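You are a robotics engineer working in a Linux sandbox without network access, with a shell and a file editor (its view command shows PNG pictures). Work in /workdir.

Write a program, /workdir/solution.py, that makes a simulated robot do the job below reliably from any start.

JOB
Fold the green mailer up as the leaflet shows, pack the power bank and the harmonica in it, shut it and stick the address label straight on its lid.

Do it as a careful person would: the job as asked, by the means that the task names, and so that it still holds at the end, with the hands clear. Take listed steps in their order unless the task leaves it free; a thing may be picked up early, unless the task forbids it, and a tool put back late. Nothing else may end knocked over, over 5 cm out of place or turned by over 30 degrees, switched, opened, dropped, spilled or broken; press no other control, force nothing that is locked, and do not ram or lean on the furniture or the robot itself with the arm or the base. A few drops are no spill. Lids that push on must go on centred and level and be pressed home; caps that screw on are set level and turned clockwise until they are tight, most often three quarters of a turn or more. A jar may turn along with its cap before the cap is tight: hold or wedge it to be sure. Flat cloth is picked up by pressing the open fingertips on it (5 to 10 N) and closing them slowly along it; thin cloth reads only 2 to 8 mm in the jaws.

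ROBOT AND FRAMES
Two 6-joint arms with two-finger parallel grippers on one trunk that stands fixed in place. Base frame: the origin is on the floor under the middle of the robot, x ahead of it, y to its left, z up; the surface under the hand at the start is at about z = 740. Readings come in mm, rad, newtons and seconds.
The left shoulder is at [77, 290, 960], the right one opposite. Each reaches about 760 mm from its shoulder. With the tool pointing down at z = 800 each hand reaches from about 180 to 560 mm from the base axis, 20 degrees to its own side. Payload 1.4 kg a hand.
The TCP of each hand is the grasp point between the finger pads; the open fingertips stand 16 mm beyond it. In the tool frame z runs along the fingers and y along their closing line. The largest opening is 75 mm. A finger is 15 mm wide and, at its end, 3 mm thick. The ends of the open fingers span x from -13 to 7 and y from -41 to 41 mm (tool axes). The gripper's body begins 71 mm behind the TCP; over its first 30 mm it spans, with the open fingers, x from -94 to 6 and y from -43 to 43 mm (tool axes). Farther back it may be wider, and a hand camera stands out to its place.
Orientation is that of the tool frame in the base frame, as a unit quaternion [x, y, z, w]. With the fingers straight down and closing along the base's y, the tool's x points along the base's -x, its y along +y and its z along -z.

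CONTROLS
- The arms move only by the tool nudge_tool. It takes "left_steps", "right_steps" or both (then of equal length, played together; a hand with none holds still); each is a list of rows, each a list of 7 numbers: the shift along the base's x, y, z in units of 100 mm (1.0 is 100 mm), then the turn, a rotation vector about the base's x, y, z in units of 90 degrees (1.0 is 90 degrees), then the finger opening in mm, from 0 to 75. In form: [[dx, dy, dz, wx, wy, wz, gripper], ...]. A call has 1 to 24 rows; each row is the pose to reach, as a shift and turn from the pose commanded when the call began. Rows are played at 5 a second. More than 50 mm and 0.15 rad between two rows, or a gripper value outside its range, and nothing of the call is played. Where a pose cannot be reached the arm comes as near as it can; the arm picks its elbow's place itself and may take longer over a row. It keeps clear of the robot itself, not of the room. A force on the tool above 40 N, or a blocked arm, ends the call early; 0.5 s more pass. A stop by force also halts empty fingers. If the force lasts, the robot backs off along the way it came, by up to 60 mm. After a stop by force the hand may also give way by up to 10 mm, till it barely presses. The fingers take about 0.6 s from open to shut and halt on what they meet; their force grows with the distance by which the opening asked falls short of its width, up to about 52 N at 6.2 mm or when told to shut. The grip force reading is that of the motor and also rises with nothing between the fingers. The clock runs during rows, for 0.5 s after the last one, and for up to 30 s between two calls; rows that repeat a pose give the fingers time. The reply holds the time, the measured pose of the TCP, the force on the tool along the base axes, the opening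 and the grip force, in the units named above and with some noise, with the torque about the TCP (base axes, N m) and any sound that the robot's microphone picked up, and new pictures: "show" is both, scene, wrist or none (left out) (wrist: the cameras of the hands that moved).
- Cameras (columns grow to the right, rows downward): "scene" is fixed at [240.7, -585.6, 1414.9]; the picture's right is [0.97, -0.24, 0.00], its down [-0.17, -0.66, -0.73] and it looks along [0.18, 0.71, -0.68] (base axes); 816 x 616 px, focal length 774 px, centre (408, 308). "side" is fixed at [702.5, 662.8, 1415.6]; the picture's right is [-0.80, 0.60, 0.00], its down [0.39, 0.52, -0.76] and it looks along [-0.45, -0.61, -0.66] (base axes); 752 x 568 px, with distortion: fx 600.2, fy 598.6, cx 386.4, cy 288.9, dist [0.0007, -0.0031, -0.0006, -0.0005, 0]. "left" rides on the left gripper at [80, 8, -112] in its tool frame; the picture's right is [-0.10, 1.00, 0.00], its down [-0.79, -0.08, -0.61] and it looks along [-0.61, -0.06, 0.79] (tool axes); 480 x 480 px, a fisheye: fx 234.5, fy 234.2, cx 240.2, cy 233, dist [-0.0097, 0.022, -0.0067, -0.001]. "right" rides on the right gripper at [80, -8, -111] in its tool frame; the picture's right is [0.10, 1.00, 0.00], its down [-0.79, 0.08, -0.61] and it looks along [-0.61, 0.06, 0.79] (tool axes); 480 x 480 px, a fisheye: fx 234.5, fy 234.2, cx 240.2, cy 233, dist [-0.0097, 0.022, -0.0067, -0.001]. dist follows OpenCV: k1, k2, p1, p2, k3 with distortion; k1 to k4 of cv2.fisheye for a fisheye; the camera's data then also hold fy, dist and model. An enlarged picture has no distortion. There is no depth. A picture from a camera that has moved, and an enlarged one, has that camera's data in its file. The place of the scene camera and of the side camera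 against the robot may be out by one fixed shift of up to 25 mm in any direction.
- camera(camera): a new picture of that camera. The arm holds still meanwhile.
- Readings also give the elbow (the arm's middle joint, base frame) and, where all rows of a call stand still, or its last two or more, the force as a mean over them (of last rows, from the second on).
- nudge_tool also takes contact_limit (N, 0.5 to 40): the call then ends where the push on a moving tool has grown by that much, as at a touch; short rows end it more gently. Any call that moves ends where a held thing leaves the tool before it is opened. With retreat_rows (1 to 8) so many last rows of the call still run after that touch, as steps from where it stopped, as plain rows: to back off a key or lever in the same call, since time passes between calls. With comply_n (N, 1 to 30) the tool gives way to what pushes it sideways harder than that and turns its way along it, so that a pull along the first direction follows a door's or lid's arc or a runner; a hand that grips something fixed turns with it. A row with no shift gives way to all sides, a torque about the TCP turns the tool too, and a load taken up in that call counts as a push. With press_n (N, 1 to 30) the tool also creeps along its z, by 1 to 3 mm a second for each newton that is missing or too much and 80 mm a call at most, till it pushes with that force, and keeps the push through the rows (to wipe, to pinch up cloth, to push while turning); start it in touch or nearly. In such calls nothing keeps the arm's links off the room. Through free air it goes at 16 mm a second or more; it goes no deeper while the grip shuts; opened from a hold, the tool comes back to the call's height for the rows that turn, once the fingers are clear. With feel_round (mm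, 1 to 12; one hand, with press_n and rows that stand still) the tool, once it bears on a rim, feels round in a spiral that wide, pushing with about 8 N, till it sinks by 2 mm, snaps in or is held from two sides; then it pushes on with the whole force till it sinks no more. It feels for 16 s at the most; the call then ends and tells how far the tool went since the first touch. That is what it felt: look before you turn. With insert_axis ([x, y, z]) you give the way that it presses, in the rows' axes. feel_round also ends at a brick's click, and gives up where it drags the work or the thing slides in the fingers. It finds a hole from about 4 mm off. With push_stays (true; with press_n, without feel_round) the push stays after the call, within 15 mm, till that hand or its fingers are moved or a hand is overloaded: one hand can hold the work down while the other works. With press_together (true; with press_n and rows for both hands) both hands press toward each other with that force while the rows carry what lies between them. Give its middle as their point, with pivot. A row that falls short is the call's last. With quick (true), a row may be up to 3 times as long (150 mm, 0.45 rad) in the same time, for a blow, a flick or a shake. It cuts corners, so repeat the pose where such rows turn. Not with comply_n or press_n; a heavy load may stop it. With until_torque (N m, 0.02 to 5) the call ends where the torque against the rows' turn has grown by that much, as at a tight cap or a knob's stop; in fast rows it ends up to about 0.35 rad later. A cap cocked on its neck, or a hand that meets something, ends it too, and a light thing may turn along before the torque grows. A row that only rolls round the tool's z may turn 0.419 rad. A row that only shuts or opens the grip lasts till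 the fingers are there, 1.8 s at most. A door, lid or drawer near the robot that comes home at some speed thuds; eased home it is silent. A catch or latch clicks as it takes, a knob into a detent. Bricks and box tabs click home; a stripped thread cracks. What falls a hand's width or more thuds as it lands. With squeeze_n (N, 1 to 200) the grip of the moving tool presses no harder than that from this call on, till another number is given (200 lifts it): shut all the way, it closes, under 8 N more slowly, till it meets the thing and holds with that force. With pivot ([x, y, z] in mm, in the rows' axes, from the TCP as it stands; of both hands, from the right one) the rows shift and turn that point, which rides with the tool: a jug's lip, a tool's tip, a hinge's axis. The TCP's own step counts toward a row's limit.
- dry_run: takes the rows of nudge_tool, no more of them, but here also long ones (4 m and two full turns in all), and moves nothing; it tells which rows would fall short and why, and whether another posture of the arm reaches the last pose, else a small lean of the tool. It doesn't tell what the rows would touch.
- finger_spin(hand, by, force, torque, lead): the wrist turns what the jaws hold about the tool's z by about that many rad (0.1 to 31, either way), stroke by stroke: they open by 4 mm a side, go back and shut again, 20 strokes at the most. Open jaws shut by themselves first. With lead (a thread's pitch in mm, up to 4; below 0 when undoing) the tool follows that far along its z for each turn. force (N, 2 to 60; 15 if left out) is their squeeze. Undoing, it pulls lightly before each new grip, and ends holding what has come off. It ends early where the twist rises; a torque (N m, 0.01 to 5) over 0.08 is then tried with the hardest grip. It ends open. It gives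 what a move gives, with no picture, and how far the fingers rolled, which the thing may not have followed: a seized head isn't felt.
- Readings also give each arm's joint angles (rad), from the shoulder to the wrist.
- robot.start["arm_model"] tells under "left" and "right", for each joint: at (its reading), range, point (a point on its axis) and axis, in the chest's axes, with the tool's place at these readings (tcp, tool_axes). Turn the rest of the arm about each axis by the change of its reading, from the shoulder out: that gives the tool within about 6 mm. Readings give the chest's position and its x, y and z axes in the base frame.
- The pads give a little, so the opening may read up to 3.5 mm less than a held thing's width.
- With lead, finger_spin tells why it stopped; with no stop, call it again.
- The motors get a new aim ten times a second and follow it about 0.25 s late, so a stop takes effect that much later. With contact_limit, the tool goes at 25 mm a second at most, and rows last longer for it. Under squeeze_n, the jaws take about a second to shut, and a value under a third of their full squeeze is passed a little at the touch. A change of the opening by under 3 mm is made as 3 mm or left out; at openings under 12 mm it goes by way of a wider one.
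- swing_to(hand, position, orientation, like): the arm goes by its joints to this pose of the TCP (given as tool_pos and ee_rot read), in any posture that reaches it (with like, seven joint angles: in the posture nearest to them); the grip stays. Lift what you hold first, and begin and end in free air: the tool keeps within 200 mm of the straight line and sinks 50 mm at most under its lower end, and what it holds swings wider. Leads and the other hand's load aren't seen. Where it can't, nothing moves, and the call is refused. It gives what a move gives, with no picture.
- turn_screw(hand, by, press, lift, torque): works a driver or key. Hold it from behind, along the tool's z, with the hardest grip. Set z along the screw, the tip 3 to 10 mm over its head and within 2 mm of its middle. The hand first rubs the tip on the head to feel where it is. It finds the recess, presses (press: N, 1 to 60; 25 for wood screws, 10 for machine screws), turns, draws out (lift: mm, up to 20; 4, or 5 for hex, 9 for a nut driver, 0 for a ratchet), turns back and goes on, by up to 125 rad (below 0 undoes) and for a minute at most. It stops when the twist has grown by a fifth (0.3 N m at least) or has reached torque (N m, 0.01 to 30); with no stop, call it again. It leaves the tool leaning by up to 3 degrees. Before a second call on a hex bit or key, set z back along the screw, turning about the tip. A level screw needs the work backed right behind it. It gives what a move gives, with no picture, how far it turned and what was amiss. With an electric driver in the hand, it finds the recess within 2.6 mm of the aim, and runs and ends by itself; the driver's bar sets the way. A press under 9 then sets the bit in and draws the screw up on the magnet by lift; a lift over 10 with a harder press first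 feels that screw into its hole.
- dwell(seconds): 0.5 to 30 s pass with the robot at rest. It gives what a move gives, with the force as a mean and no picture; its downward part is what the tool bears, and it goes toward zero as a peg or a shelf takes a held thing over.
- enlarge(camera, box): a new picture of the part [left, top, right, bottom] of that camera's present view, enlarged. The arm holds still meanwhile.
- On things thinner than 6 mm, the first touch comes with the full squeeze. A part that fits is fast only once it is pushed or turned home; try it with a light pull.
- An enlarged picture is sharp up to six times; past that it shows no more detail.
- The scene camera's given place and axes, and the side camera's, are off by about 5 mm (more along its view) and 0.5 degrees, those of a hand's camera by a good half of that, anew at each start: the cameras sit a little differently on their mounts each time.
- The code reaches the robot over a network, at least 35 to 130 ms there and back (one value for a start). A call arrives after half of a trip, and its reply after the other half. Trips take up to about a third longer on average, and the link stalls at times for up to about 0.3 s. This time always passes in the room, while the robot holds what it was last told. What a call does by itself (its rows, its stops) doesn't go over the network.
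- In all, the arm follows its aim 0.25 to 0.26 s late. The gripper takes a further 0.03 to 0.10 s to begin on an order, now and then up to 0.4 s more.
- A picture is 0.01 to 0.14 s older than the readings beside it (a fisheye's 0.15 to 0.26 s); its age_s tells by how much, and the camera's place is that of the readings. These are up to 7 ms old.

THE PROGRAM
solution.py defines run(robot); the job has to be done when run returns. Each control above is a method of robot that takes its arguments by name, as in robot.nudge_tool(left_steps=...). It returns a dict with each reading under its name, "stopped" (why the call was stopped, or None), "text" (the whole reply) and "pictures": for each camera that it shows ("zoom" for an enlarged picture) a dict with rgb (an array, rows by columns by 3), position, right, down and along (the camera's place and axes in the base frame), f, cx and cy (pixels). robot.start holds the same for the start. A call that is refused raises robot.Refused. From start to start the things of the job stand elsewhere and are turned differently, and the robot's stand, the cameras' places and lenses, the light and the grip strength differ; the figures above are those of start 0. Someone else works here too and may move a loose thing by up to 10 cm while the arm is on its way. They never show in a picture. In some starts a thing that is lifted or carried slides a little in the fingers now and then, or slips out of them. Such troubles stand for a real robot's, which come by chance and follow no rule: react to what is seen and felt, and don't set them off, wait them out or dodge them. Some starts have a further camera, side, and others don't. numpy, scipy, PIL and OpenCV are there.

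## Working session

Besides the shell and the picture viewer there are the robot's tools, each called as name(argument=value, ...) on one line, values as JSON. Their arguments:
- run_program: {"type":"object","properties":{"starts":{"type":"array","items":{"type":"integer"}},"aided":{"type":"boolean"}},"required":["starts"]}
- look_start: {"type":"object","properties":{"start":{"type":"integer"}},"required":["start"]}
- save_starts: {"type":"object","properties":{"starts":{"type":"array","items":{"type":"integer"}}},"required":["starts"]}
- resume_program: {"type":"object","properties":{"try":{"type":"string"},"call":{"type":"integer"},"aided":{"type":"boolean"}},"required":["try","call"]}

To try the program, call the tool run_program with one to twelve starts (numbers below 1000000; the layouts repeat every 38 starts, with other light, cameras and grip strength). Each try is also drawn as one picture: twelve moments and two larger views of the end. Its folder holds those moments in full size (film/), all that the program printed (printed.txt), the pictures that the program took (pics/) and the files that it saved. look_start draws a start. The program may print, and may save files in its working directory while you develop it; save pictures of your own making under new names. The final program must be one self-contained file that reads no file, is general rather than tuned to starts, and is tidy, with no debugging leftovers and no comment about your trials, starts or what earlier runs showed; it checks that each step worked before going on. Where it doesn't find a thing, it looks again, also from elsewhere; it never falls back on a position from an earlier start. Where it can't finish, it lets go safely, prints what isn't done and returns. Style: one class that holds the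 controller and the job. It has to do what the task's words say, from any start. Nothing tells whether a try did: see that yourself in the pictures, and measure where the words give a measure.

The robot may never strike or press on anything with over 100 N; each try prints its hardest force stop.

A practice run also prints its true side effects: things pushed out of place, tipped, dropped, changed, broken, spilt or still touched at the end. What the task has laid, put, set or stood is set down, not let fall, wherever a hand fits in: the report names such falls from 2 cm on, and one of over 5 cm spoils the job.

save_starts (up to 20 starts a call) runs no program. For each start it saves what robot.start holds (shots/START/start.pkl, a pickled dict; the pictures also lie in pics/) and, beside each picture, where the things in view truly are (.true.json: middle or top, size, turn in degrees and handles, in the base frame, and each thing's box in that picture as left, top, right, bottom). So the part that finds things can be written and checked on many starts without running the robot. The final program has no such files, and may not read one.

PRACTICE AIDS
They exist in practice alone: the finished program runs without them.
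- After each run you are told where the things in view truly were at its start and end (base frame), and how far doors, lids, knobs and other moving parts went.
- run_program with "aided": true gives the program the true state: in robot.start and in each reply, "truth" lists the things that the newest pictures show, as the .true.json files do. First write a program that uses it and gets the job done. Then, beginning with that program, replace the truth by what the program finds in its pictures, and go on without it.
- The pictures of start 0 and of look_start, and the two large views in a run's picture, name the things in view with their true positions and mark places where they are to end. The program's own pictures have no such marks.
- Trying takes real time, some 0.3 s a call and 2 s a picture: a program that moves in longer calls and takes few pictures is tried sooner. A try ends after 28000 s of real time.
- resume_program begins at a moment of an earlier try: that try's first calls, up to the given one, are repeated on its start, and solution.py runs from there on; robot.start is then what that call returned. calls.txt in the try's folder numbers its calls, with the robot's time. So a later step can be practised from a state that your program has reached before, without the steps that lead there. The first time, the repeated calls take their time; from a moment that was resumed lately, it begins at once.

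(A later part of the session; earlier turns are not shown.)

```bash
cd /workdir; sed -n 420,762p dev/core.py
```

```text
            if push is not None:
                tool, points, axes = self.chain(hand, q)
                aim = aim + np.cross(axes, apply(tool, TIP) - points) @ push / STIFFNESS
            result.append((np.clip(aim, limits[:, 0] + 0.01, limits[:, 1] - 0.01), way, opening))
        return result

    def play(self, tracks, free=True, rest=1, **options):
        """Plays tracks of equal length for one or both hands."""
        hands = list(tracks)
        planned = {hand: self.aims(hand, tracks[hand]) for hand in hands}
        rows = self.spaced([dict(zip(hands, row)) for row in zip(*planned.values())])
        rows += rows[-1:] * rest
        for first in range(0, len(rows), 24):
            if not self.send(rows[first:first + 24], options):
                return False
        for hand in hands:
            self.goal[hand] = tracks[hand][-1][0]
            if free:
                self.learn_lag(hand)
        return True

    def spaced(self, rows):
        """The rows, with more put in wherever a step would be too long."""
        result, last = [], dict(self.aim)
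        for row in rows:
            parts = 1
            for hand in row:
                a, b = self.chain(hand, last[hand])[0], self.chain(hand, row[hand][0])[0]
                parts = max(parts, np.linalg.norm(b[:3, 3] - a[:3, 3]) / 42,
                            np.linalg.norm(turn_of(b[:3, :3] @ a[:3, :3].T)) / 0.13)
            for share in np.linspace(0, 1, int(np.ceil(parts)) + 1)[1:]:
                result.append({hand: (last[hand] + share * (row[hand][0] - last[hand]), *row[hand][1:]) for hand in row})
            last = {hand: row[hand][0] for hand in row}
        return result

    def send(self, rows, options):
        steps = {}
        for hand in rows[0]:
            start, steps[f"{hand}_steps"] = self.command[hand], []
            for row in rows:
                pose = self.chain(hand, row[hand][0])[0]
                step = np.r_[(pose[:3, 3] - start[:3, 3]) / 100, turn_of(pose[:3, :3] @ start[:3, :3].T) / (np.pi / 2)]
                steps[f"{hand}_steps"].append([*map(float, step), float(row[hand][2])])
        reply = self.call("nudge_tool", **steps, **options)
        for hand in rows[0]:
            self.aim[hand], self.way[hand], self.grip[hand] = rows[-1][hand]
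            self.command[hand] = self.chain(hand, self.aim[hand])[0]
        short = [hand for hand in HANDS if reply["stopped"] or f"{hand} hand out of reach" in reply["text"]]
        if short:
            self.trace("NOTE", None, [line[:130] for line in reply["text"].split("\n") if "row" in line])
        meant = {hand: (self.aim[hand], self.way[hand], self.grip[hand]) for hand in HANDS}
        for hand in short:
            self.command[hand], self.aim[hand] = self.read_tool(hand), self.joints[hand]
        if "left the tool" in (reply["stopped"] or ""):
            done = min(int(re.search(r"row (\d+)", reply["stopped"])[1]), len(rows) - 1)
            rest = self.spaced([{**meant, **row} for row in rows[done:]])
            return all(self.send(rest[first:first + 24], options) for first in range(0, len(rest), 24))
        for hand in short:
            self.goal[hand] = self.tip(hand)
        if reply["stopped"]:
            raise Unfinished("a hand met something")
        return not short

    def track(self, hand, poses, step, opening=None, push=None):
        """Even steps from the hand's last goal through the given poses."""
        opening = self.grip[hand] if opening is None else opening
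        result, last = [], self.goal[hand]
        for pose in poses:
            count = max(np.linalg.norm(pose[:3, 3] - last[:3, 3]) / step,
                        np.linalg.norm(turn_of(pose[:3, :3] @ last[:3, :3].T)) / min(0.12, step / 100), 1)
            result += [(blend(last, pose, s), opening, push) for s in np.linspace(0, 1, int(np.ceil(count)) + 1)[1:]]
            last = pose
        return result

    def move(self, hand, *poses, step=25.0, opening=None, push=None, free=True, rest=1, **options):
        return self.play({hand: self.track(hand, poses, step, opening, push)}, free and push is None, rest, **options)

    def settle(self, hand, within=1.0):
        """Corrects what is left of the way to the goal."""
        for _ in range(3):
            if np.linalg.norm(self.tip(hand)[:3, 3] - self.goal[hand][:3, 3]) < within:
                break
            self.move(hand, self.goal[hand])

    def swing(self, hand, tip):
        """Goes to a pose in free air by the joints, which also makes the commanded pose known."""
        q, _ = self.motors_for(hand, tip, self.joints[hand])
        pose = self.chain(hand, q)[0]
        before = self.joints[hand]
        self.call("swing_to", hand=hand, position=pose[:3, 3].tolist(), like=np.insert(q, 2, 0).tolist(),
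                  orientation=Rotation.from_matrix(pose[:3, :3]).as_quat().tolist())
        self.command[hand], self.aim[hand], self.goal[hand] = pose, q, tip
        self.way[hand] = np.clip((self.joints[hand] - before) / (0.1 * DEG), -1, 1)

    # ---- pictures

    def view_of(self, hand, picture):
        rgb = picture["rgb"].astype(np.float32)
        axes = Rotation.from_matrix(np.stack([picture["right"], picture["down"], picture["along"]], 1)).as_matrix()
        soft = cv2.GaussianBlur(rgb, (0, 0), 0.7)
        red, green, blue = cv2.split(soft)
        card, light = (green - red > 0.2 * (green + red + 10)) & (green > 0.95 * blue), soft.mean(2)
        read, balls = frame(picture["position"], axes), hand_balls(round(self.grip[hand]))
        balls = balls[balls[:, 0] < 10]
        local, masked = apply(inverse(read) @ self.read_tool(hand) @ frame(TIP), balls[:, :3]), np.zeros(card.shape, np.uint8)
        for pixel, size in zip(project(picture, local), (balls[:, 3] + 6) / np.linalg.norm(local, axis=1) * picture["f"]):
            cv2.circle(masked, (int(pixel[0]), int(pixel[1])), int(size), 1, -1)
        return dict(hand=hand, grip=self.grip[hand], lens={k: v for k, v in picture.items() if k != "rgb"}, rgb=picture["rgb"],
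                    read=read, joints=self.joints[hand], way=self.way[hand],
                    green=green - red, light=light, card=np.float32(card), masked=masked > 0,
                    warmth=np.log((red + 4) / (blue + 4)), tint=np.log((green + 4) / np.sqrt((red + 4) * (blue + 4))))

    def look(self, hand):
        return self.view_of(hand, self.robot.camera(camera=hand)["pictures"][hand])

    def camera_pose(self, view, state):
        c = state[ARM_AT[view["hand"]]]
        fix = self.correction(view["hand"], view["joints"], view["way"], state)
        return fix @ view["read"] @ frame(c[22:25], turn(c[25:] * DEG))

    def camera_slopes(self, view, state):
        """How the camera shifts and turns (world axes) with each of its arm's errors."""
        hand, camera = view["hand"], self.camera_pose(view, state)
        _, points, axes = self.chain(hand, view["joints"] + self.joint_errors(hand, view["joints"], view["way"], state))
        place = camera[:3, 3]
        joints = np.vstack([np.cross(axes, place - apply(self.foot(hand, state), points)).T, axes.T]) * DEG
        foot = np.block([[np.eye(3), -skew(place - points[0]) * DEG], [np.zeros((3, 3)), np.eye(3) * DEG]])
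        mount = np.kron(np.diag([1, DEG]), camera[:3, :3])
        return np.hstack([joints, -joints * view["way"], joints[:, 1:5] * self.weight_torques(hand, view["joints"]),
                          foot, mount])

    # ---- the mailer's model

    def box(self, state=None):
        """The mailer's frame: under the middle of its base, x to its right side, y toward its lid."""
        return placed((self.state if state is None else state)[BOX_AT])

    def fold(self, name):
        return self.state[FOLD_AT[name]]

    def panel_frames(self, state):
        frames = {"base": self.box(state) @ frame(UP * CARD / 2)}
        for name, (parent, point, axis, _, _) in PANELS.items():
            if parent:
                frames[name] = frames[parent] @ hinge(point, axis * state[FOLD_AT[name]] * DEG)
        return frames

    def edge_points(self, frames, eye):
        """Points on the rims of the faces that the eye sees: place, outward direction, edge direction, panel."""
        result = []
        for k, (name, (_, _, _, outline, cut)) in enumerate(PANELS.items()):
            t = frames[name]
            face = np.sign(apply(inverse(t), eye)[2]) * CARD / 2
            for e in cut:
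                a, b = outline[e], outline[e + 1]
                length = np.linalg.norm(b - a)
                if length < 8:
                    continue
                count, along = max(1, int((length - 4) / 5)), (b - a) / length
                for s in 2 + (length - 4) * (np.arange(count) + 0.5) / count:
                    result.append(np.r_[apply(t, [*(a + s * along), face]), t[:3, :2] @ [along[1], -along[0]],
                                        t[:3, :2] @ along, k])
        result = np.array(result)
        return result[:, :3], result[:, 3:6], result[:, 6:9], result[:, 9].astype(int)

    def hidden(self, frames, eye, points, owners):
        result = np.zeros(len(points), bool)
        for k, name in enumerate(NAMES):
            back = inverse(frames[name])
            a, b = apply(back, eye), apply(back, points)
            share = a[2] / np.where(a[2] == b[:, 2], 1e-9, a[2] - b[:, 2])
            near = (share > 0) & (share < 1) & (owners != k)
            result[near] |= inside(PANELS[name][3], (a + share[near, None] * (b[near] - a))[:, :2])
        return result

    def find_edges(self, view, camera, frames, reach):
        """Seeks the mailer's edges within reach (pixels) of where they are expected."""
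        eye, back = camera[:3, 3], inverse(camera)
        points, outward, along, owners = self.edge_points(frames, eye)
        pixel = project(view["lens"], apply(back, points))
        tangent = unit(project(view["lens"], apply(back, points + along)) - pixel)
        normal = np.stack([tangent[:, 1], -tangent[:, 0]], 1)
        normal *= np.sign(((project(view["lens"], apply(back, points + outward)) - pixel) * normal).sum(1))[:, None]
        offsets = np.arange(-reach - 1, reach + 1.01, 0.5)
        profile = sample(view["green"], pixel[:, None] + offsets[:, None] * normal[:, None])
        drop = np.nan_to_num(profile[:, :-2] - profile[:, 2:])
        best = np.argmax(drop[:, 1:-1] * (1 - 0.3 * abs(offsets[2:-2]) / reach), 1) + 1
        a, b, c = (drop[np.arange(len(points)), best + k] for k in (-1, 0, 1))
        offset = offsets[best + 1] + 0.5 * np.clip(0.5 * (a - c) / np.minimum(a - 2 * b + c, -1e-6), -1, 1) - 0.2
        found = pixel + offset[:, None] * normal
        good = (b > 7) & (b >= np.maximum(a, c)) & (sample(view["card"], found - 2.5 * normal) > 0.5)
        good &= sample(view["light"], found + 3 * normal) > 45
        good &= ~self.hidden(frames, eye, points, owners)
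        good &= ~self.hidden(frames, eye, points + 3 * outward, owners) & ~self.covered(frames, points + 3 * outward, owners)
        return points[good], owners[good], found[good], normal[good]

    def covered(self, frames, points, owners):
        result = np.zeros(len(points), bool)
        for k, name in enumerate(NAMES):
            local = apply(inverse(frames[name]), points)
            result |= (owners != k) & (abs(local[:, 2]) < 3) & inside(PANELS[name][3], local[:, :2])
        return result

    def point_slopes(self, frames, points, owners):
        """How points of the panels move with the mailer's place and folds."""
        slopes = np.zeros((len(points), 3, STATES))
        slopes[:, 0, 56] = slopes[:, 1, 57] = 1
        slopes[:, :, 58] = np.cross(UP, points - frames["base"][:3, 3]) * DEG
        for k in np.unique(owners):
            name, mine = NAMES[k], owners == k
            while name != "base":
                parent, point, axis, _, _ = PANELS[name]
                t = frames[name]
                slopes[mine, :, FOLD_AT[name]] = np.cross(t[:3, :3] @ axis, points[mine] - apply(t, point)) * DEG
                name = parent
        return slopes

    def absorb(self, view, reaches=(8, 5, 3, 2.5, 2.5), guess=None):
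        """Fits the estimate of the arm and the mailer to a picture. Returns the number of edge points that fit."""
        prior = np.r_[self.state, np.zeros(6)]
        information = np.zeros((STATES + 6, STATES + 6))
        information[:STATES, :STATES] = np.linalg.inv(self.spread)
        information[STATES:, STATES:] = np.diag(1 / np.array([0.5, 0.5, 0.5, 0.1 * DEG, 0.1 * DEG, 0.1 * DEG]) ** 2)
        x = np.r_[self.state if guess is None else guess, np.zeros(6)]

        def camera_at(x):
            camera = self.camera_pose(view, x)
            return frame(camera[:3, 3] + x[-6:-3], turn(x[-3:]) @ camera[:3, :3])

        for reach in reaches:
            frames = self.panel_frames(x)
            points, owners, found, normal = self.find_edges(view, camera_at(x), frames, reach)
            if len(points) < 8:
                return 0
            flat = np.array([apply(inverse(frames[NAMES[k]]), p) for p, k in zip(points, owners)])
            for _ in range(3):
                frames, camera = self.panel_frames(x), camera_at(x)
                stack = np.array([frames[name] for name in NAMES])[owners]
                points = np.einsum("nij,nj->ni", stack[:, :3, :3], flat) + stack[:, :3, 3]
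                misses = [((project(view["lens"], apply(inverse(camera), points + d)) - found) * normal).sum(1)
                          for d in np.vstack([np.zeros(3), np.eye(3) * 0.1])]
                miss, pull = misses[0], (np.array(misses[1:]) - misses[0]).T / 0.1
                by_camera = -np.hstack([pull, np.cross(points - camera[:3, 3], pull)])
                slopes = np.hstack([np.einsum("ni,nis->ns", pull, self.point_slopes(frames, points, owners)), by_camera])
                slopes[:, ARM_AT[view["hand"]]] = by_camera @ self.camera_slopes(view, x)
                weight = 1 / (1 + (miss / max(0.5, reach / 5)) ** 2) / max(0.7, reach / 5) ** 2
                total = information + (slopes.T * weight) @ slopes
                x -= np.linalg.solve(total, (slopes.T * weight) @ miss + information @ (x - prior))
        self.state, self.spread = x[:STATES], np.linalg.inv(total)[:STATES, :STATES]
        view["camera"], view["edges"] = camera_at(x), (found, miss, owners)
        return int((abs(miss) < 1).sum())

    def from_above(self, view, image, height=TABLE):
        """An image of the view, as it lies on the map's grid at a height."""
        local = apply(inverse(self.camera_pose(view, self.state)), np.dstack([GRID, np.full(GRID.shape[:2], height)]))
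        seen = local[..., 2] > np.cos(WIDEST) * np.linalg.norm(local, axis=-1)
        return np.where(seen, sample(np.float32(image), project(view["lens"], local)), np.nan)

    def evidence(self, views, kind, height):
        """How much the views agree, for each cell at a height, that it has a kind of colour (from -1 to 1)."""
        total, weight = 0, 0.1
        for view in views:
            votes = self.from_above(view, np.where(view["masked"], np.nan, 2 * self.colour(view, kind) - 1), height)
            eye = self.camera_pose(view, self.state)[:3, 3]
            steep = np.isfinite(votes) / (1 + ((GRID - eye[:2]) ** 2).sum(2) / (eye[2] - height) ** 2)
            total, weight = total + steep * np.nan_to_num(votes), weight + steep
        return total / weight

    def learn_table(self, views):
        """Takes the table's colour, as one camera shows it, from a ring round the flat blank."""
        gap = distance_from(drawn([laid(outline, self.state[BOX_AT]) for outline in BLANK]))
        colours = np.array([[self.from_above(view, view[key])[(gap > 8) & (gap < 50)] for view in views]
                            for key in ("warmth", "tint", "light")]).reshape(3, -1)
        return np.median(colours[:, colours[2] > 62], 1)

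    def colour(self, view, kind):
        """How far each pixel has a kind of colour, from 0 to 1."""
        def within(values, low, high, blur):
            return np.clip(np.minimum(values - low, high - values) / blur + 0.5, 0, 1)

        warmth, tint, light = self.table_colour[view["hand"]]
        warmth, light = view["warmth"] - warmth, view["light"] / light
        tint = view["tint"] - tint - 0.15 * np.maximum(warmth, -0.45)
        return {"table": lambda: within(warmth, -0.26, 0.6, 0.08) * within(tint, -0.08, 0.08, 0.03) * within(light, 0.42, 9, 0.15),
                "edge": lambda: cv2.dilate(within(np.hypot(*np.gradient(np.log(light + 0.1))), 0.085, 9, 0.06), disc(3)),
                "steel": lambda: within(warmth, -1.0, -0.32, 0.1) * (1 - view["card"]),
                "blue": lambda: within(warmth, -9, -0.85, 0.3) * (1 - view["card"]) * within(light, 0.4, 9, 0.1),
                "white": lambda: within(warmth, -0.9, -0.25, 0.1) * within(light, 0.6, 9, 0.5) * (1 - view["card"]),
                "dark": lambda: within(light, -9, 0.55, 0.15) * (1 - view["card"])}[kind]()

    def match_blank(self, view):
        """Where the flat blank fits a picture best, and the share of it that is seen there."""
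        evidence = np.nan_to_num(self.from_above(view, np.where(view["card"] > 0, 1, -1.0 * (view["light"] > 60))))
        return best_place([(evidence, BLANK, [])], range(-180, 180, 4))

    def outline(self, name, margin=0.0):
        a, b = np.add(THINGS[name][:2], margin)
        return rectangle(-a, a, -b, b)

    def match_thing(self, name, views, allowed):
        """Where a thing fits some pictures best, and how well."""
        inner, outer, top = self.outline(name, -2), self.outline(name, 4), THINGS[name][3]
        if name == "label":
            layers = [(self.evidence(views, "white", top), [inner], []),
                      (self.evidence(views, "dark", top), [rectangle(-54, 54, 0, 90)], [outer])]
            return best_place(layers, range(-180, 180, 5), allowed)
        evidence = self.evidence(views, "blue" if name == "power bank" else "steel", top)
        ends = [laid(rectangle(-8, 8, -14, 14), (side * (THINGS[name][0] + 22), 0, 0)) for side in (-1, 1)]
        layers = [(evidence, [inner], []), (-evidence, [self.outline(name, 28)], [self.outline(name, 12)]), (-evidence, ends, [])]
        if name == "harmonica":
            layers.append((self.evidence(views, "edge", top), [self.outline(name, 3)], [self.outline(name, -5)]))
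        return best_place(layers, range(0, 180, 6), allowed)

    def fit_thing(self, name, view, place):
        """Fits a thing's outline to a picture. Returns its place, or None if it is not there."""
        a, b, foot, top = THINGS[name]
        back, (warmth, _, light) = inverse(self.camera_pose(view, self.state)), self.table_colour[view["hand"]]
        pale, light = warmth - view["warmth"], np.log(view["light"] / light + 0.1)
        image = {"power bank": np.clip(pale, 0, 1.2), "harmonica": 2 * np.clip(pale, -0.1, 0.6) + 2 * np.clip(light, 0.2, 1),
                 "label": np.clip(np.exp(light), 0, 1.5) + 2 * np.clip(pale, 0, 0.4)}[name]
        image = np.where(view["masked"] & (view["light"] < 80), np.nan, image)
        ways = np.repeat([(1, 0), (-1, 0), (0, 1), (0, -1)], 2, 0)
        across = abs(ways[:, ::-1]) * [a - 5, b - 5] * np.tile([-1, 1], 4)[:, None]
        middles = ways * [a, b] + across / 2
        slopes = np.c_[ways, (middles[:, 0] * ways[:, 1] - middles[:, 1] * ways[:, 0]) * DEG]
        for reach in (12, 7, 5):
            offsets = np.arange(-reach - 1.5, reach + 1.6, 0.5)
            flat = (ways * [a, b])[:, None, None] + across[:, None, None] * np.linspace(0, 1, 8)[:, None, None] + ways[:, None, None] * offsets[:, None]
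            facing = ((apply(inverse(back @ placed(place)), np.zeros(3))[:2] - middles) * ways).sum(1) > 0
            heights = np.where(facing & (name == "power bank"), foot, top)[:, None, None, None] + 0 * flat[..., :1]
            profiles = sample(image, project(view["lens"], apply(back @ placed(place, 0), np.concatenate([flat, heights], -1))))
            seen = np.isfinite(profiles).all(2, keepdims=True)
            profile = np.where(seen, profiles, 0).sum(1) / np.maximum(seen.sum(1), 1)
            drops = profile[:, :-6] - profile[:, 6:]
            good = drops.max(1) > 0.15
            weights = np.maximum(drops - 0.8 * drops.max(1, keepdims=True), 1e-9)
            found = weights @ offsets[3:-3] / weights.sum(1)
            if good.sum() < 6:
                return None
            step = np.linalg.lstsq(slopes[good], found[good], rcond=None)[0]
            place = np.r_[laid(step[:2], place), place[2] + step[2]]
        self.trace(name, None, drops.max(1).min(), found - slopes @ step)
        return place if abs(found - slopes @ step)[good].max() < 4.5 else None
```

```bash
cd /workdir; sed -n 1,390p dev/job.py
```

```text
from core import *
import contextlib

SIDE = {"left": -1, "right": 1}
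OTHER = {"left": "right", "right": "left"}
WIDTH = {"power bank": 46, "harmonica": 28}
# Where each thing is laid in the mailer (x, y, heading), and how far the hand leans for it.
PACKING = {"power bank": (-45, 3, -90, 27), "harmonica": (36, 0, -135, 32)}
# Where a fingertip pins the mailer down, as for the right hand: the point and the hand's attitude.
PINS = {"middle": ((15, 2), (-15, 16, -12)), "base": ((45, 32), (-25, 28, -10)), "flap": ((195, 0), (-90, 20, -10))}
# The point about which the flat blank turns in the least room.
PIVOT = np.array([0.0, 46.0])
# The room that each stage needs when the right hand does it: left, right, near, far and lowest height, in the mailer's frame.
ROOM = {
    "back": [(-226, 226, -60, 60, 0), (-156, 156, -118, 210, 0), (-90, 90, 210, 286, 0), (156, 275, 95, 225, 0),
             (150, 290, 225, 270, 20), (230, 320, -10, 270, 42), (320, 355, 110, 180, 72)],
    "walls": [(-226, 226, -60, 60, 0), (-160, 160, -118, 170, 0), (-226, 226, 60, 130, 14), (-285, 285, -110, 185, 32),
              (150, 265, 185, 250, 80), (-142, 142, 170, 240, 100)],
    "side": [(-226, 226, -60, 60, 0), (226, 272, -40, 10, 0), (272, 355, -40, 68, 22), (275, 345, -140, -105, 70),
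             (-142, 142, 60, 200, 120)],
    "lid": [(-105, 105, -60, 60, 0), (-280, 280, -75, 70, 62), (-142, 142, 60, 200, 120)],
}


def rest_after(most):
    """The angle to which a crease springs back from the furthest that it has been folded."""
    return max(0.0, 0.6 * (most - 13))


def wrapped(angle):
    return (angle + 180) % 360 - 180


def between(angle, table):
    """Interpolates the rows (angle, values...) of a table."""
    table = np.array(table, float)
    return np.array([np.interp(angle, table[:, 0], column) for column in table[:, 1:].T])


class Job(MailerJob):

    def prepare(self):
        self.most = dict.fromkeys(NAMES, 0.0)
        self.load = dict.fromkeys(HANDS, 0.0)
        self.views, self.places, self.holder, self.latched = [], {}, (None, None), set()
        self.boxed, self.done = False, []

    # ---- touching the mailer

    def at(self, hand, point, heading, lean_x=0.0, lean_y=0.0):
        """A fingertip pose given in the mailer's frame as for the right hand, and mirrored for the left."""
        side = SIDE[hand]
        return self.box() @ hold_at(np.multiply(point, [side, 1, 1]), heading if side > 0 else -180 - heading,
                                    side * lean_x, lean_y)

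    def toward(self, hand, vector):
        return self.box()[:3, :3] @ np.multiply(vector, [SIDE[hand], 1, 1])

    def local(self, hand, point=None):
        point = self.tip(hand)[:3, 3] if point is None else point
        return apply(inverse(self.box()), point) * [SIDE[hand], 1, 1]

    def folded(self, angles):
        state = self.state.copy()
        for name, angle in angles.items():
            state[FOLD_AT[name]] = angle
        return self.panel_frames(state)

    def creased(self, name, angle):
        self.most[name] = max(self.most[name], angle)
        self.state[FOLD_AT[name]] = rest_after(self.most[name])

    def ready(self, hand):
        """Takes the hand up and out to its side of the mailer."""
        self.move(hand, self.at(hand, (235, -40, 140), -80, 15, -15), opening=0, step=35)

    def press(self, hand, pose, force):
        """Sets the shut fingers down at a pose and bears on it."""
        self.move(hand, frame(UP * 8) @ pose, opening=0, step=15)
        self.settle(hand, 1.5)
        self.play({hand: self.track(hand, [pose], 3, push=-2 * UP) + [(pose, 0, -f * UP) for f in (4, force / 2, force)]}, False)
        self.load[hand] = force

    def ease(self, hand, *poses, step=12):
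        """Takes the push off the hand where it is, then goes on through the poses."""
        here = self.goal[hand] = self.tip(hand)
        rows = [(here, self.grip[hand], -self.load[hand] * share * UP) for share in (0.5, 0.15, 0)]
        self.load[hand] = 0
        self.play({hand: rows + self.track(hand, poses, step)}, False)

    def hold(self, hand, point, attitude, force=18, over=75, height=CARD):
        pose = self.at(hand, (*point, height), *attitude)
        self.move(hand, frame(UP * over) @ pose, opening=0)
        self.press(hand, pose, force)

    def let_go(self, hand, over=75):
        self.ease(hand, frame(UP * 15) @ self.tip(hand), frame(UP * over) @ self.goal[hand])
        self.ready(hand)

    def lift(self, hand, edge, y, radius, attitude, angle, radial=6.0):
        """Raises a flap that lies on the table by the friction of the fingertips on its outer edge."""
        def pose(x, z, t=0):
            return self.at(hand, (x, y, z), *between(t, attitude))

        edge += 2.5
        self.move(hand, pose(edge + 6, 50), opening=0)
        self.move(hand, pose(edge + 6, 10), step=15)
        self.settle(hand, 1.5)
        self.move(hand, pose(edge + 6, 0), step=3, push=-4 * UP, rest=0)
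        self.play({hand: [(pose(edge + 4 * (1 - k), 0), 0, self.toward(hand, [-radial * k, 0, -5]))
                          for k in (0.15, 0.3, 0.5, 0.75, 1)]}, False)
        pivot = self.local(hand) - [radius, 0, 0]
        self.trace("loaded", hand, self.local(hand))
        reached, along = 0.0, 1.5
        for _ in range(25):
            rows = []
            for t in np.minimum(reached + np.array([2, 4, 7, 10]), angle + 3):
                c, s = np.cos(t * DEG), np.sin(t * DEG)
                rows.append((pose(pivot[0] + radius * c, pivot[2] + radius * s, t), 0,
                             self.toward(hand, [-radial * c - along * s, 0, along * c - radial * s])))
            self.play({hand: rows}, False, rest=0)
            arm = self.local(hand) - pivot
            before, reached = reached, np.arctan2(arm[2], arm[0]) / DEG
            self.trace("", hand, arm, reached, along)
            if np.hypot(arm[0], arm[2]) < radius - 10 or reached > angle - 3:
                break
            along += 0.7 * np.clip((7 - (reached - before)) / 5, -1, 1)
        x, _, z = self.local(hand)
        self.ease(hand, pose(x + 14, z + 3, reached), pose(x + 30, z + 15, reached), step=7)
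        return reached

    def finger_pose(self, hand, point, attitude, opening, roll=0.0):
        """The hand's pose that puts the end of its lower finger's pad at a point."""
        pose = self.at(hand, point, *attitude)
        pose[:3, :3] = turn(self.box()[:3, 0] * roll * DEG) @ pose[:3, :3]
        return pose @ frame([0, opening / 2 * np.sign(pose[2, 1]), 0])

    def finger(self, hand):
        """Where the end of the lower finger's pad is."""
        tip = self.tip(hand)
        return self.local(hand, apply(tip, [0, -self.grip[hand] / 2 * np.sign(tip[2, 1]), 0]))

    def drive(self, hand, row, values, push, most, chunk=4):
        """Follows rows (pose, opening, way, side push), pushing along the way as hard as it takes to keep up."""
        parts = np.array_split(values, max(1, len(values) // chunk))
        for part in parts:
            rows = [row(value) for value in part]
            for _ in range(5):
                self.play({hand: [(pose, opening, way * push + side) for pose, opening, way, side in rows]}, False, rest=0)
                behind = (rows[-1][0][:3, 3] - self.tip(hand)[:3, 3]) @ rows[-1][2]
                self.trace("", hand, part[-1], behind, push)
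                if push >= most or behind < 2 and part is parts[-1]:
                    break
                push, rows = np.clip(push + 0.18 * behind, 0, most), rows[-1:]
                if behind < 6 and part is not parts[-1]:
                    break
        return push, behind

    def release(self, hand, row, values, push):
        """Goes back along such rows, easing the push off."""
        shares = np.clip(np.linspace(0.8, -0.3, len(values)), 0, 1)
        self.play({hand: [(pose, opening, (way * push + side) * share)
                          for (pose, opening, way, side), share in zip(map(row, values), shares)]}, False, rest=0)

    def sweep(self, hand, name, on, path, last, push, most, clear, enter=None, leave=None, wait=0):
        """Folds a crease to an angle by pushing on the outside of a panel, and lets it spring back."""
        _, point, axis, _, _ = PANELS[name]

        def row(angle, beside=None, back=0.0):
            frames = self.folded({name: angle})
            x, y, off, *attitude = between(angle, path)
            place = apply(frames[on], [(beside or x) * SIDE[hand], y, -off])
            way = np.cross(frames[name][:3, :3] @ axis, place - apply(frames[name], point))
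            pose = self.at(hand, self.local(hand, place), *attitude) @ frame([0, 0, -back])
            pose[2, 3] = max(pose[2, 3], TABLE + 5)
            return pose, 0, unit(way), 0

        first = self.fold(name) - clear
        self.move(hand, frame(UP * 70) @ row(first, enter, 10)[0], opening=0)
        self.move(hand, row(first, enter)[0], row(first)[0], step=10, free=False, rest=0)
        push, behind = self.drive(hand, row, np.linspace(first, last, int((last - first) / 4))[1:], push, most)
        if wait:
            self.robot.dwell(seconds=wait)
        self.trace("swept", hand, push, behind)
        self.creased(name, last - 3)
        first = self.fold(name) - clear
        self.release(hand, row, np.linspace(last, first, 12), push)
        self.move(hand, row(first, leave)[0], row(first, leave, 60)[0], step=15, free=False)

    # ---- finding things

    def above(self, hand, x, y, z, heading, lean_x=0.0, lean_y=0.0):
        """A fingertip pose given in the base frame as for the left hand, and mirrored for the right."""
        side = -SIDE[hand]
        return hold_at((x, side * y, z), side * heading, lean_x, side * lean_y)

    def park(self, hand):
        self.move(hand, self.above(hand, 290, 340, 950, 180), step=40)

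    def upright(self, hand, point):
        """The pose in which a hand most easily points down at a place."""
        out = np.subtract(point[:2], self.model[hand]["point"][0, :2])
        lean = -unit(out) * np.interp(np.linalg.norm(out), [340, 620], [0, 30]) + [np.interp(point[0], [235, 330], [24, 0]), 0]
        return hold_at(point, 180 + 0.5 * np.arctan2(out[1], out[0]) / DEG, *lean)

    def loosen(self, shift, angle, folds=()):
        """Lets the estimate allow for the mailer's having moved, and for its folds' having changed."""
        self.spread[BOX_AT, BOX_AT] += np.diag([shift, shift, angle]) ** 2
        for name, change in dict(folds).items():
            self.spread[FOLD_AT[name], FOLD_AT[name]] += change ** 2

    def find_blank(self, view):
        """Seeks the flat blank anywhere in a picture and fits the estimate to it."""
        share, place = self.match_blank(view)
        if share < 0.45:
            return False
        place[2] = self.state[58] + wrapped(place[2] - self.state[58])
        if not self.views or np.linalg.norm((place - self.state[BOX_AT]) * [1, 1, 4]) > (45 if len(self.views) > 4 else 110):
            self.state[BOX_AT] = place
            self.loosen(30, 8)
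        guess = self.state.copy()
        guess[BOX_AT] = place
        found = self.absorb(view, (14, 10, 7, 5, 3, 2.5, 2.5), guess) > 40
        if found:
            self.views.append(view)
        return found

    def survey(self):
        """Looks over the table with both hands."""
        for hand in HANDS:
            self.swing(hand, self.above(hand, 290, 340, 950, 180))
        views = []
        for hand in HANDS:
            for pose in ((340, 90, 930, 175, 0, 0), (380, 50, 890, 95, -25, 12), (390, 330, 900, 255, -25, -8), (300, 450, 910, 190, -5, -14)):
                self.move(hand, self.above(hand, *pose), opening=75, step=35, rest=2)
                views.append(self.look(hand))
                self.find_blank(views[-1])
            self.park(hand)
        if len({view["hand"] for view in self.views}) < 2:
            raise Unfinished("the flat mailer is not in sight")
        self.chart(views)

    def calibrate(self):
        """Looks at the flat blank from close by and in many postures, to learn the arms' errors."""
        for hand in HANDS:
            for point, *attitude in (((-40, 10, 130), -80, 0, 0), ((40, 70, 60), -20, 10, -20), ((-20, 10, 55), -110, 25, -10),
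                                     ((70, -30, 60), 0, 0, 5), ((20, 120, 60), -60, 10, -30), ((120, 70, 90), -90, 50, 0)):
                self.move(hand, self.at(hand, point, *attitude), opening=0, step=35, rest=2)
                view = self.look(hand)
                if self.absorb(view, (10, 6, 3, 2.5)) < 25:
                    self.find_blank(view)
            self.ready(hand)

    def chart(self, views):
        """Finds the table's top, the leaflet, the label on its feeder and the things to pack."""
        self.table_colour = {hand: self.learn_table([view for view in self.views if view["hand"] == hand]) for hand in HANDS}
        table, white = (self.evidence(views, kind, TABLE) for kind in ("table", "white"))
        blank = distance_from(drawn([laid(outline, self.state[BOX_AT]) for outline in BLANK]))
        parts = cv2.connectedComponents(cv2.morphologyEx(np.uint8(table > 0), cv2.MORPH_OPEN, disc(2)))[1]
        top = drawn([cv2.convexHull(np.float32(GRID[np.isin(parts, parts[(blank < 40) & (parts > 0)])]))[:, 0]])
        self.table = distance_from(1 - top) - distance_from(top)
        layers = [(table, [rectangle(-215, 215, -24, -4)], []), ((white - table) / 2, [rectangle(-210, 210, 4, 36)], []),
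                  (table, [rectangle(x, x + 24, -12, 8) for x in (-249, 225)], [])]
        score, leaflet = best_place(layers, range(-180, 1, 2), (self.table > 40) & (blank > 10))
        self.trace("leaflet", None, score, leaflet)
        self.behind = np.zeros_like(top)
        if score > 0.3:
            self.behind = drawn([laid(rectangle(-222, 222, 0, 400), leaflet)])
            leaning = placed(leaflet) @ frame(axes=turn(np.array([62 * DEG, 0, 0]))) @ frame([0, 140, -40])
            self.obstacles["leaflet"] = (leaning, np.array([224, 180, 44.0]))
        for name in ("label", *ITEMS):
            if not self.spot(name, views):
                self.search(name)
        self.obstacles["feeder"] = (placed(self.places["label"]) @ frame([0, 29, 30]), np.array([68, 78, 53.0]))

    def footprint(self, name, margin=0.0):
        outline = rectangle(-60 - margin, 60 + margin, -20 - margin, 100 + margin) if name == "label" else self.outline(name, margin + 3)
        return laid(outline, self.places[name])

    def spot(self, name, views):
        """Seeks a thing in some pictures, and tells whether it is found."""
        taken = self.behind | drawn([self.footprint(other, 10) for other in self.places if other != name])
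        score, place = self.match_thing(name, views, (self.table > 10) & (taken == 0))
        self.trace(name, None, score, place)
        if score > 0.4:
            self.places[name] = place
        return score > 0.4

    def search(self, name):
        """Looks for a thing from one place after another."""
        for hand in HANDS[::-1] if name == "label" else HANDS:
            aside = -SIDE[hand] * self.state[57] + 270
            for x, y, heading in ((340, 0, 180), (470, 30, 185), (280, 170, 215), (200, 280, 240), (400, 190, 200)):
                pose = self.upright(hand, self.above(hand, x, max(aside, 240) + y, 930, 0)[:3, 3])
                if self.ease_of(hand, pose, 75) > 0:
                    self.move(hand, pose, opening=75, rest=2)
                    if self.spot(name, [self.look(hand)]):
                        return
            self.park(hand)
        raise Unfinished(f"the {name} is not in sight")

    def sight(self, hand, name):
        """Measures a thing's place from where the hand is, and tells how far off it was (None: it isn't there)."""
        view, before = self.look(hand), self.places[name]
        place = self.fit_thing(name, view, before)
        if place is None and self.spot(name, [view]):
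            place = self.fit_thing(name, view, self.places[name])
        if place is None:
            return None
        self.places[name] = place
        return np.linalg.norm([*(place - before)[:2], wrapped(2 * (place[2] - before[2])) / 2])

    # ---- making room

    def ease_of(self, hand, pose, opening):
        """How much room the arm has in a pose, to its joints' ends (degrees) and to the things around."""
        q, miss = self.motors_for(hand, pose, self.joints[hand])
        limits, balls = self.model[hand]["range"], self.arm_balls(hand, q, opening)
        gap = min(block_gaps(block, balls)[0].min() for block in self.blocks(hand))
        return min((q - limits[:, 0]).min() / DEG - 1, (limits[:, 1] - q).min() / DEG - 1, gap) - max(miss - 1, 0)

    def site(self, stage, hand, x, before):
        """The best place for the mailer in a stage that a hand does, its cost, and the table that the stage takes up."""
        zones = [(rectangle(*zone[:4]) * [SIDE[hand], 1], zone[4]) for zone in ROOM[stage]]
        points = np.array([(*(a + s * (b - a)), z) for outline, z in zones for a, b in zip(outline, np.roll(outline, 1, 0))
                           for s in np.arange(0, 1, 40 / max(np.linalg.norm(b - a), 40))])
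        places = np.stack(np.meshgrid(x + np.arange(-40, 81, 10), np.arange(-220, 181, 10), np.arange(-102, -77, 3)), -1).reshape(-1, 3)
        flat = laid(points[:, :2], places)
        balls = np.c_[flat.reshape(-1, 2), np.tile(points[:, 2] + TABLE, len(places)), np.zeros(flat[..., 0].size)]
        cost = shortfall(places[:, 0], x, 16) + ((places[:, 0] - x) / 50) ** 2 + (places[:, 1] / 110) ** 2 + (places[:, 1] / 165) ** 8
        cost += ((places[:, 2] + 90) / 7) ** 2 + (((places - before)[:, :2] / 160) ** 2).sum(1)
        for block in self.obstacles.values():
            cost += shortfall(block_gaps(block, balls)[0].reshape(len(places), -1).min(1), 10, 6)
        cost += shortfall(on_map(self.table, laid(rectangle(-215, 215, -60, 60), places)).min(1), 10, 8)
        best = cost.argmin()
        return places[best].astype(float), cost[best], drawn([laid(outline, places[best]) for outline, z in zones if z < 30])

    def plan(self):
        """Chooses where each stage is done, and the hand that starts the back wall."""
        self.sites = {}
        self.sites["walls"], cost, self.needed = self.site("walls", "right", 400, [400, 0, 0])
        choices = {hand: self.site("back", hand, 345, self.sites["walls"]) for hand in HANDS}
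        self.first = min(HANDS, key=lambda hand: choices[hand][1] + 2 * (hand == "right"))
        self.sites["back"], self.needed = choices[self.first][0], self.needed | choices[self.first][2]
        costs, before = [cost, choices[self.first][1]], self.sites["walls"]
        for hand in HANDS:
            self.sites[hand], cost, taken = self.site("side", hand, 395, before)
            before, self.needed = self.sites[hand], self.needed | taken
            costs.append(cost)
        self.sites["lid"], cost, _ = self.site("lid", "right", 390, before)
        self.trace("plan", None, self.first, *self.sites.values(), costs + [cost])

    def route(self, goal):
        """Places, in small steps, by which the flat blank gets to a goal without touching anything."""
        def path(shift, spin, wait, shares):
            centres = ends[0] + np.outer(shares, ends[1] - ends[0]) + np.outer(np.minimum(4 * np.minimum(shares, 1 - shares), 1), shift)
            yaws = here[2] + spin * np.clip((shares - wait) / (1 - 2 * wait), 0, 1)
            return np.c_[laid(-PIVOT, np.c_[centres, yaws]), yaws]

        def cost(choice):
            places = path(*choice, np.linspace(0, 1, 25)[1:])
            points, centres = laid(rim, places), laid(PIVOT, places)
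            return (shortfall(on_map(room, points).min(1), 22, 6) + 0.3 * (on_map(items, points).min(1) < 15)
                    + shortfall(on_map(self.table, points).min(1), 0, 50) + shortfall(points[..., 0].min(1), 110, 15)
                    + shortfall(centres[:, 0], 340, 40) + shortfall(-centres[:, 0], -480, 40) + (centres[:, 1] / 300) ** 2
                    ).mean() + np.linalg.norm(choice[0]) / 200 + abs(choice[1]) / 90 + choice[2] / 5

        here = self.state[BOX_AT]
        ends, spin = laid(PIVOT, [here, goal]), wrapped(goal[2] - here[2])
        rim = np.array([a + s * (b - a) for outline in BLANK for a, b in zip(outline, np.roll(outline, 1, 0)) for s in (0, 0.5)])
        blocked = self.behind | drawn([self.footprint("label")])
        room, items = distance_from(blocked) - distance_from(1 - blocked), distance_from(drawn(map(self.footprint, ITEMS)))
        best = min((((x, y), angle, wait) for x in range(-120, 121, 30) for y in range(-180, 181, 30)
                    for angle in (spin, spin - 360 * np.sign(spin)) for wait in (0, 0.25)), key=cost)
        length = np.linalg.norm(ends[1] - ends[0]) + 4 * np.linalg.norm(best[0]) + 3 * abs(best[1]) / (1 - 2 * best[2])
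        self.trace("route", None, best[0], best[1], best[2], cost(best))
        return path(*best, np.linspace(0, 1, int(length / 9) + 3))

    def touch_points(self, path, points):
        """Two of some points on the mailer by which the hands can lead it along a path, and how awkward they are."""
        world = laid(points, path[np.linspace(0, len(path) - 1, 6).astype(int)])
        room = distance_from(self.behind) + 35, distance_from(drawn([self.footprint("label")]))
        cost = (shortfall(world[..., 0], 260, 15) + shortfall(on_map(self.table, world), 20, 5)
                + shortfall(on_map(np.minimum(*room), world), 85, 12))
        left, right = ((cost + shortfall(-np.linalg.norm(world - self.model[hand]["point"][0, :2], axis=-1), -500, 25)).max(0) for hand in HANDS)
        cost = left[:, None] + right + shortfall((world[:, :, None, 1] - world[:, None, :, 1]).min(0), 170, 12)
        cost += shortfall(np.linalg.norm(points[:, None] - points, axis=-1), 290, 130) + (((points[:, None] + points) / 300) ** 2).sum(-1) / 2
        return dict(zip(HANDS, points[list(np.unravel_index(cost.argmin(), cost.shape))])), cost.min()

    def slide(self, path, points, height=CARD, force=7.0):
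```

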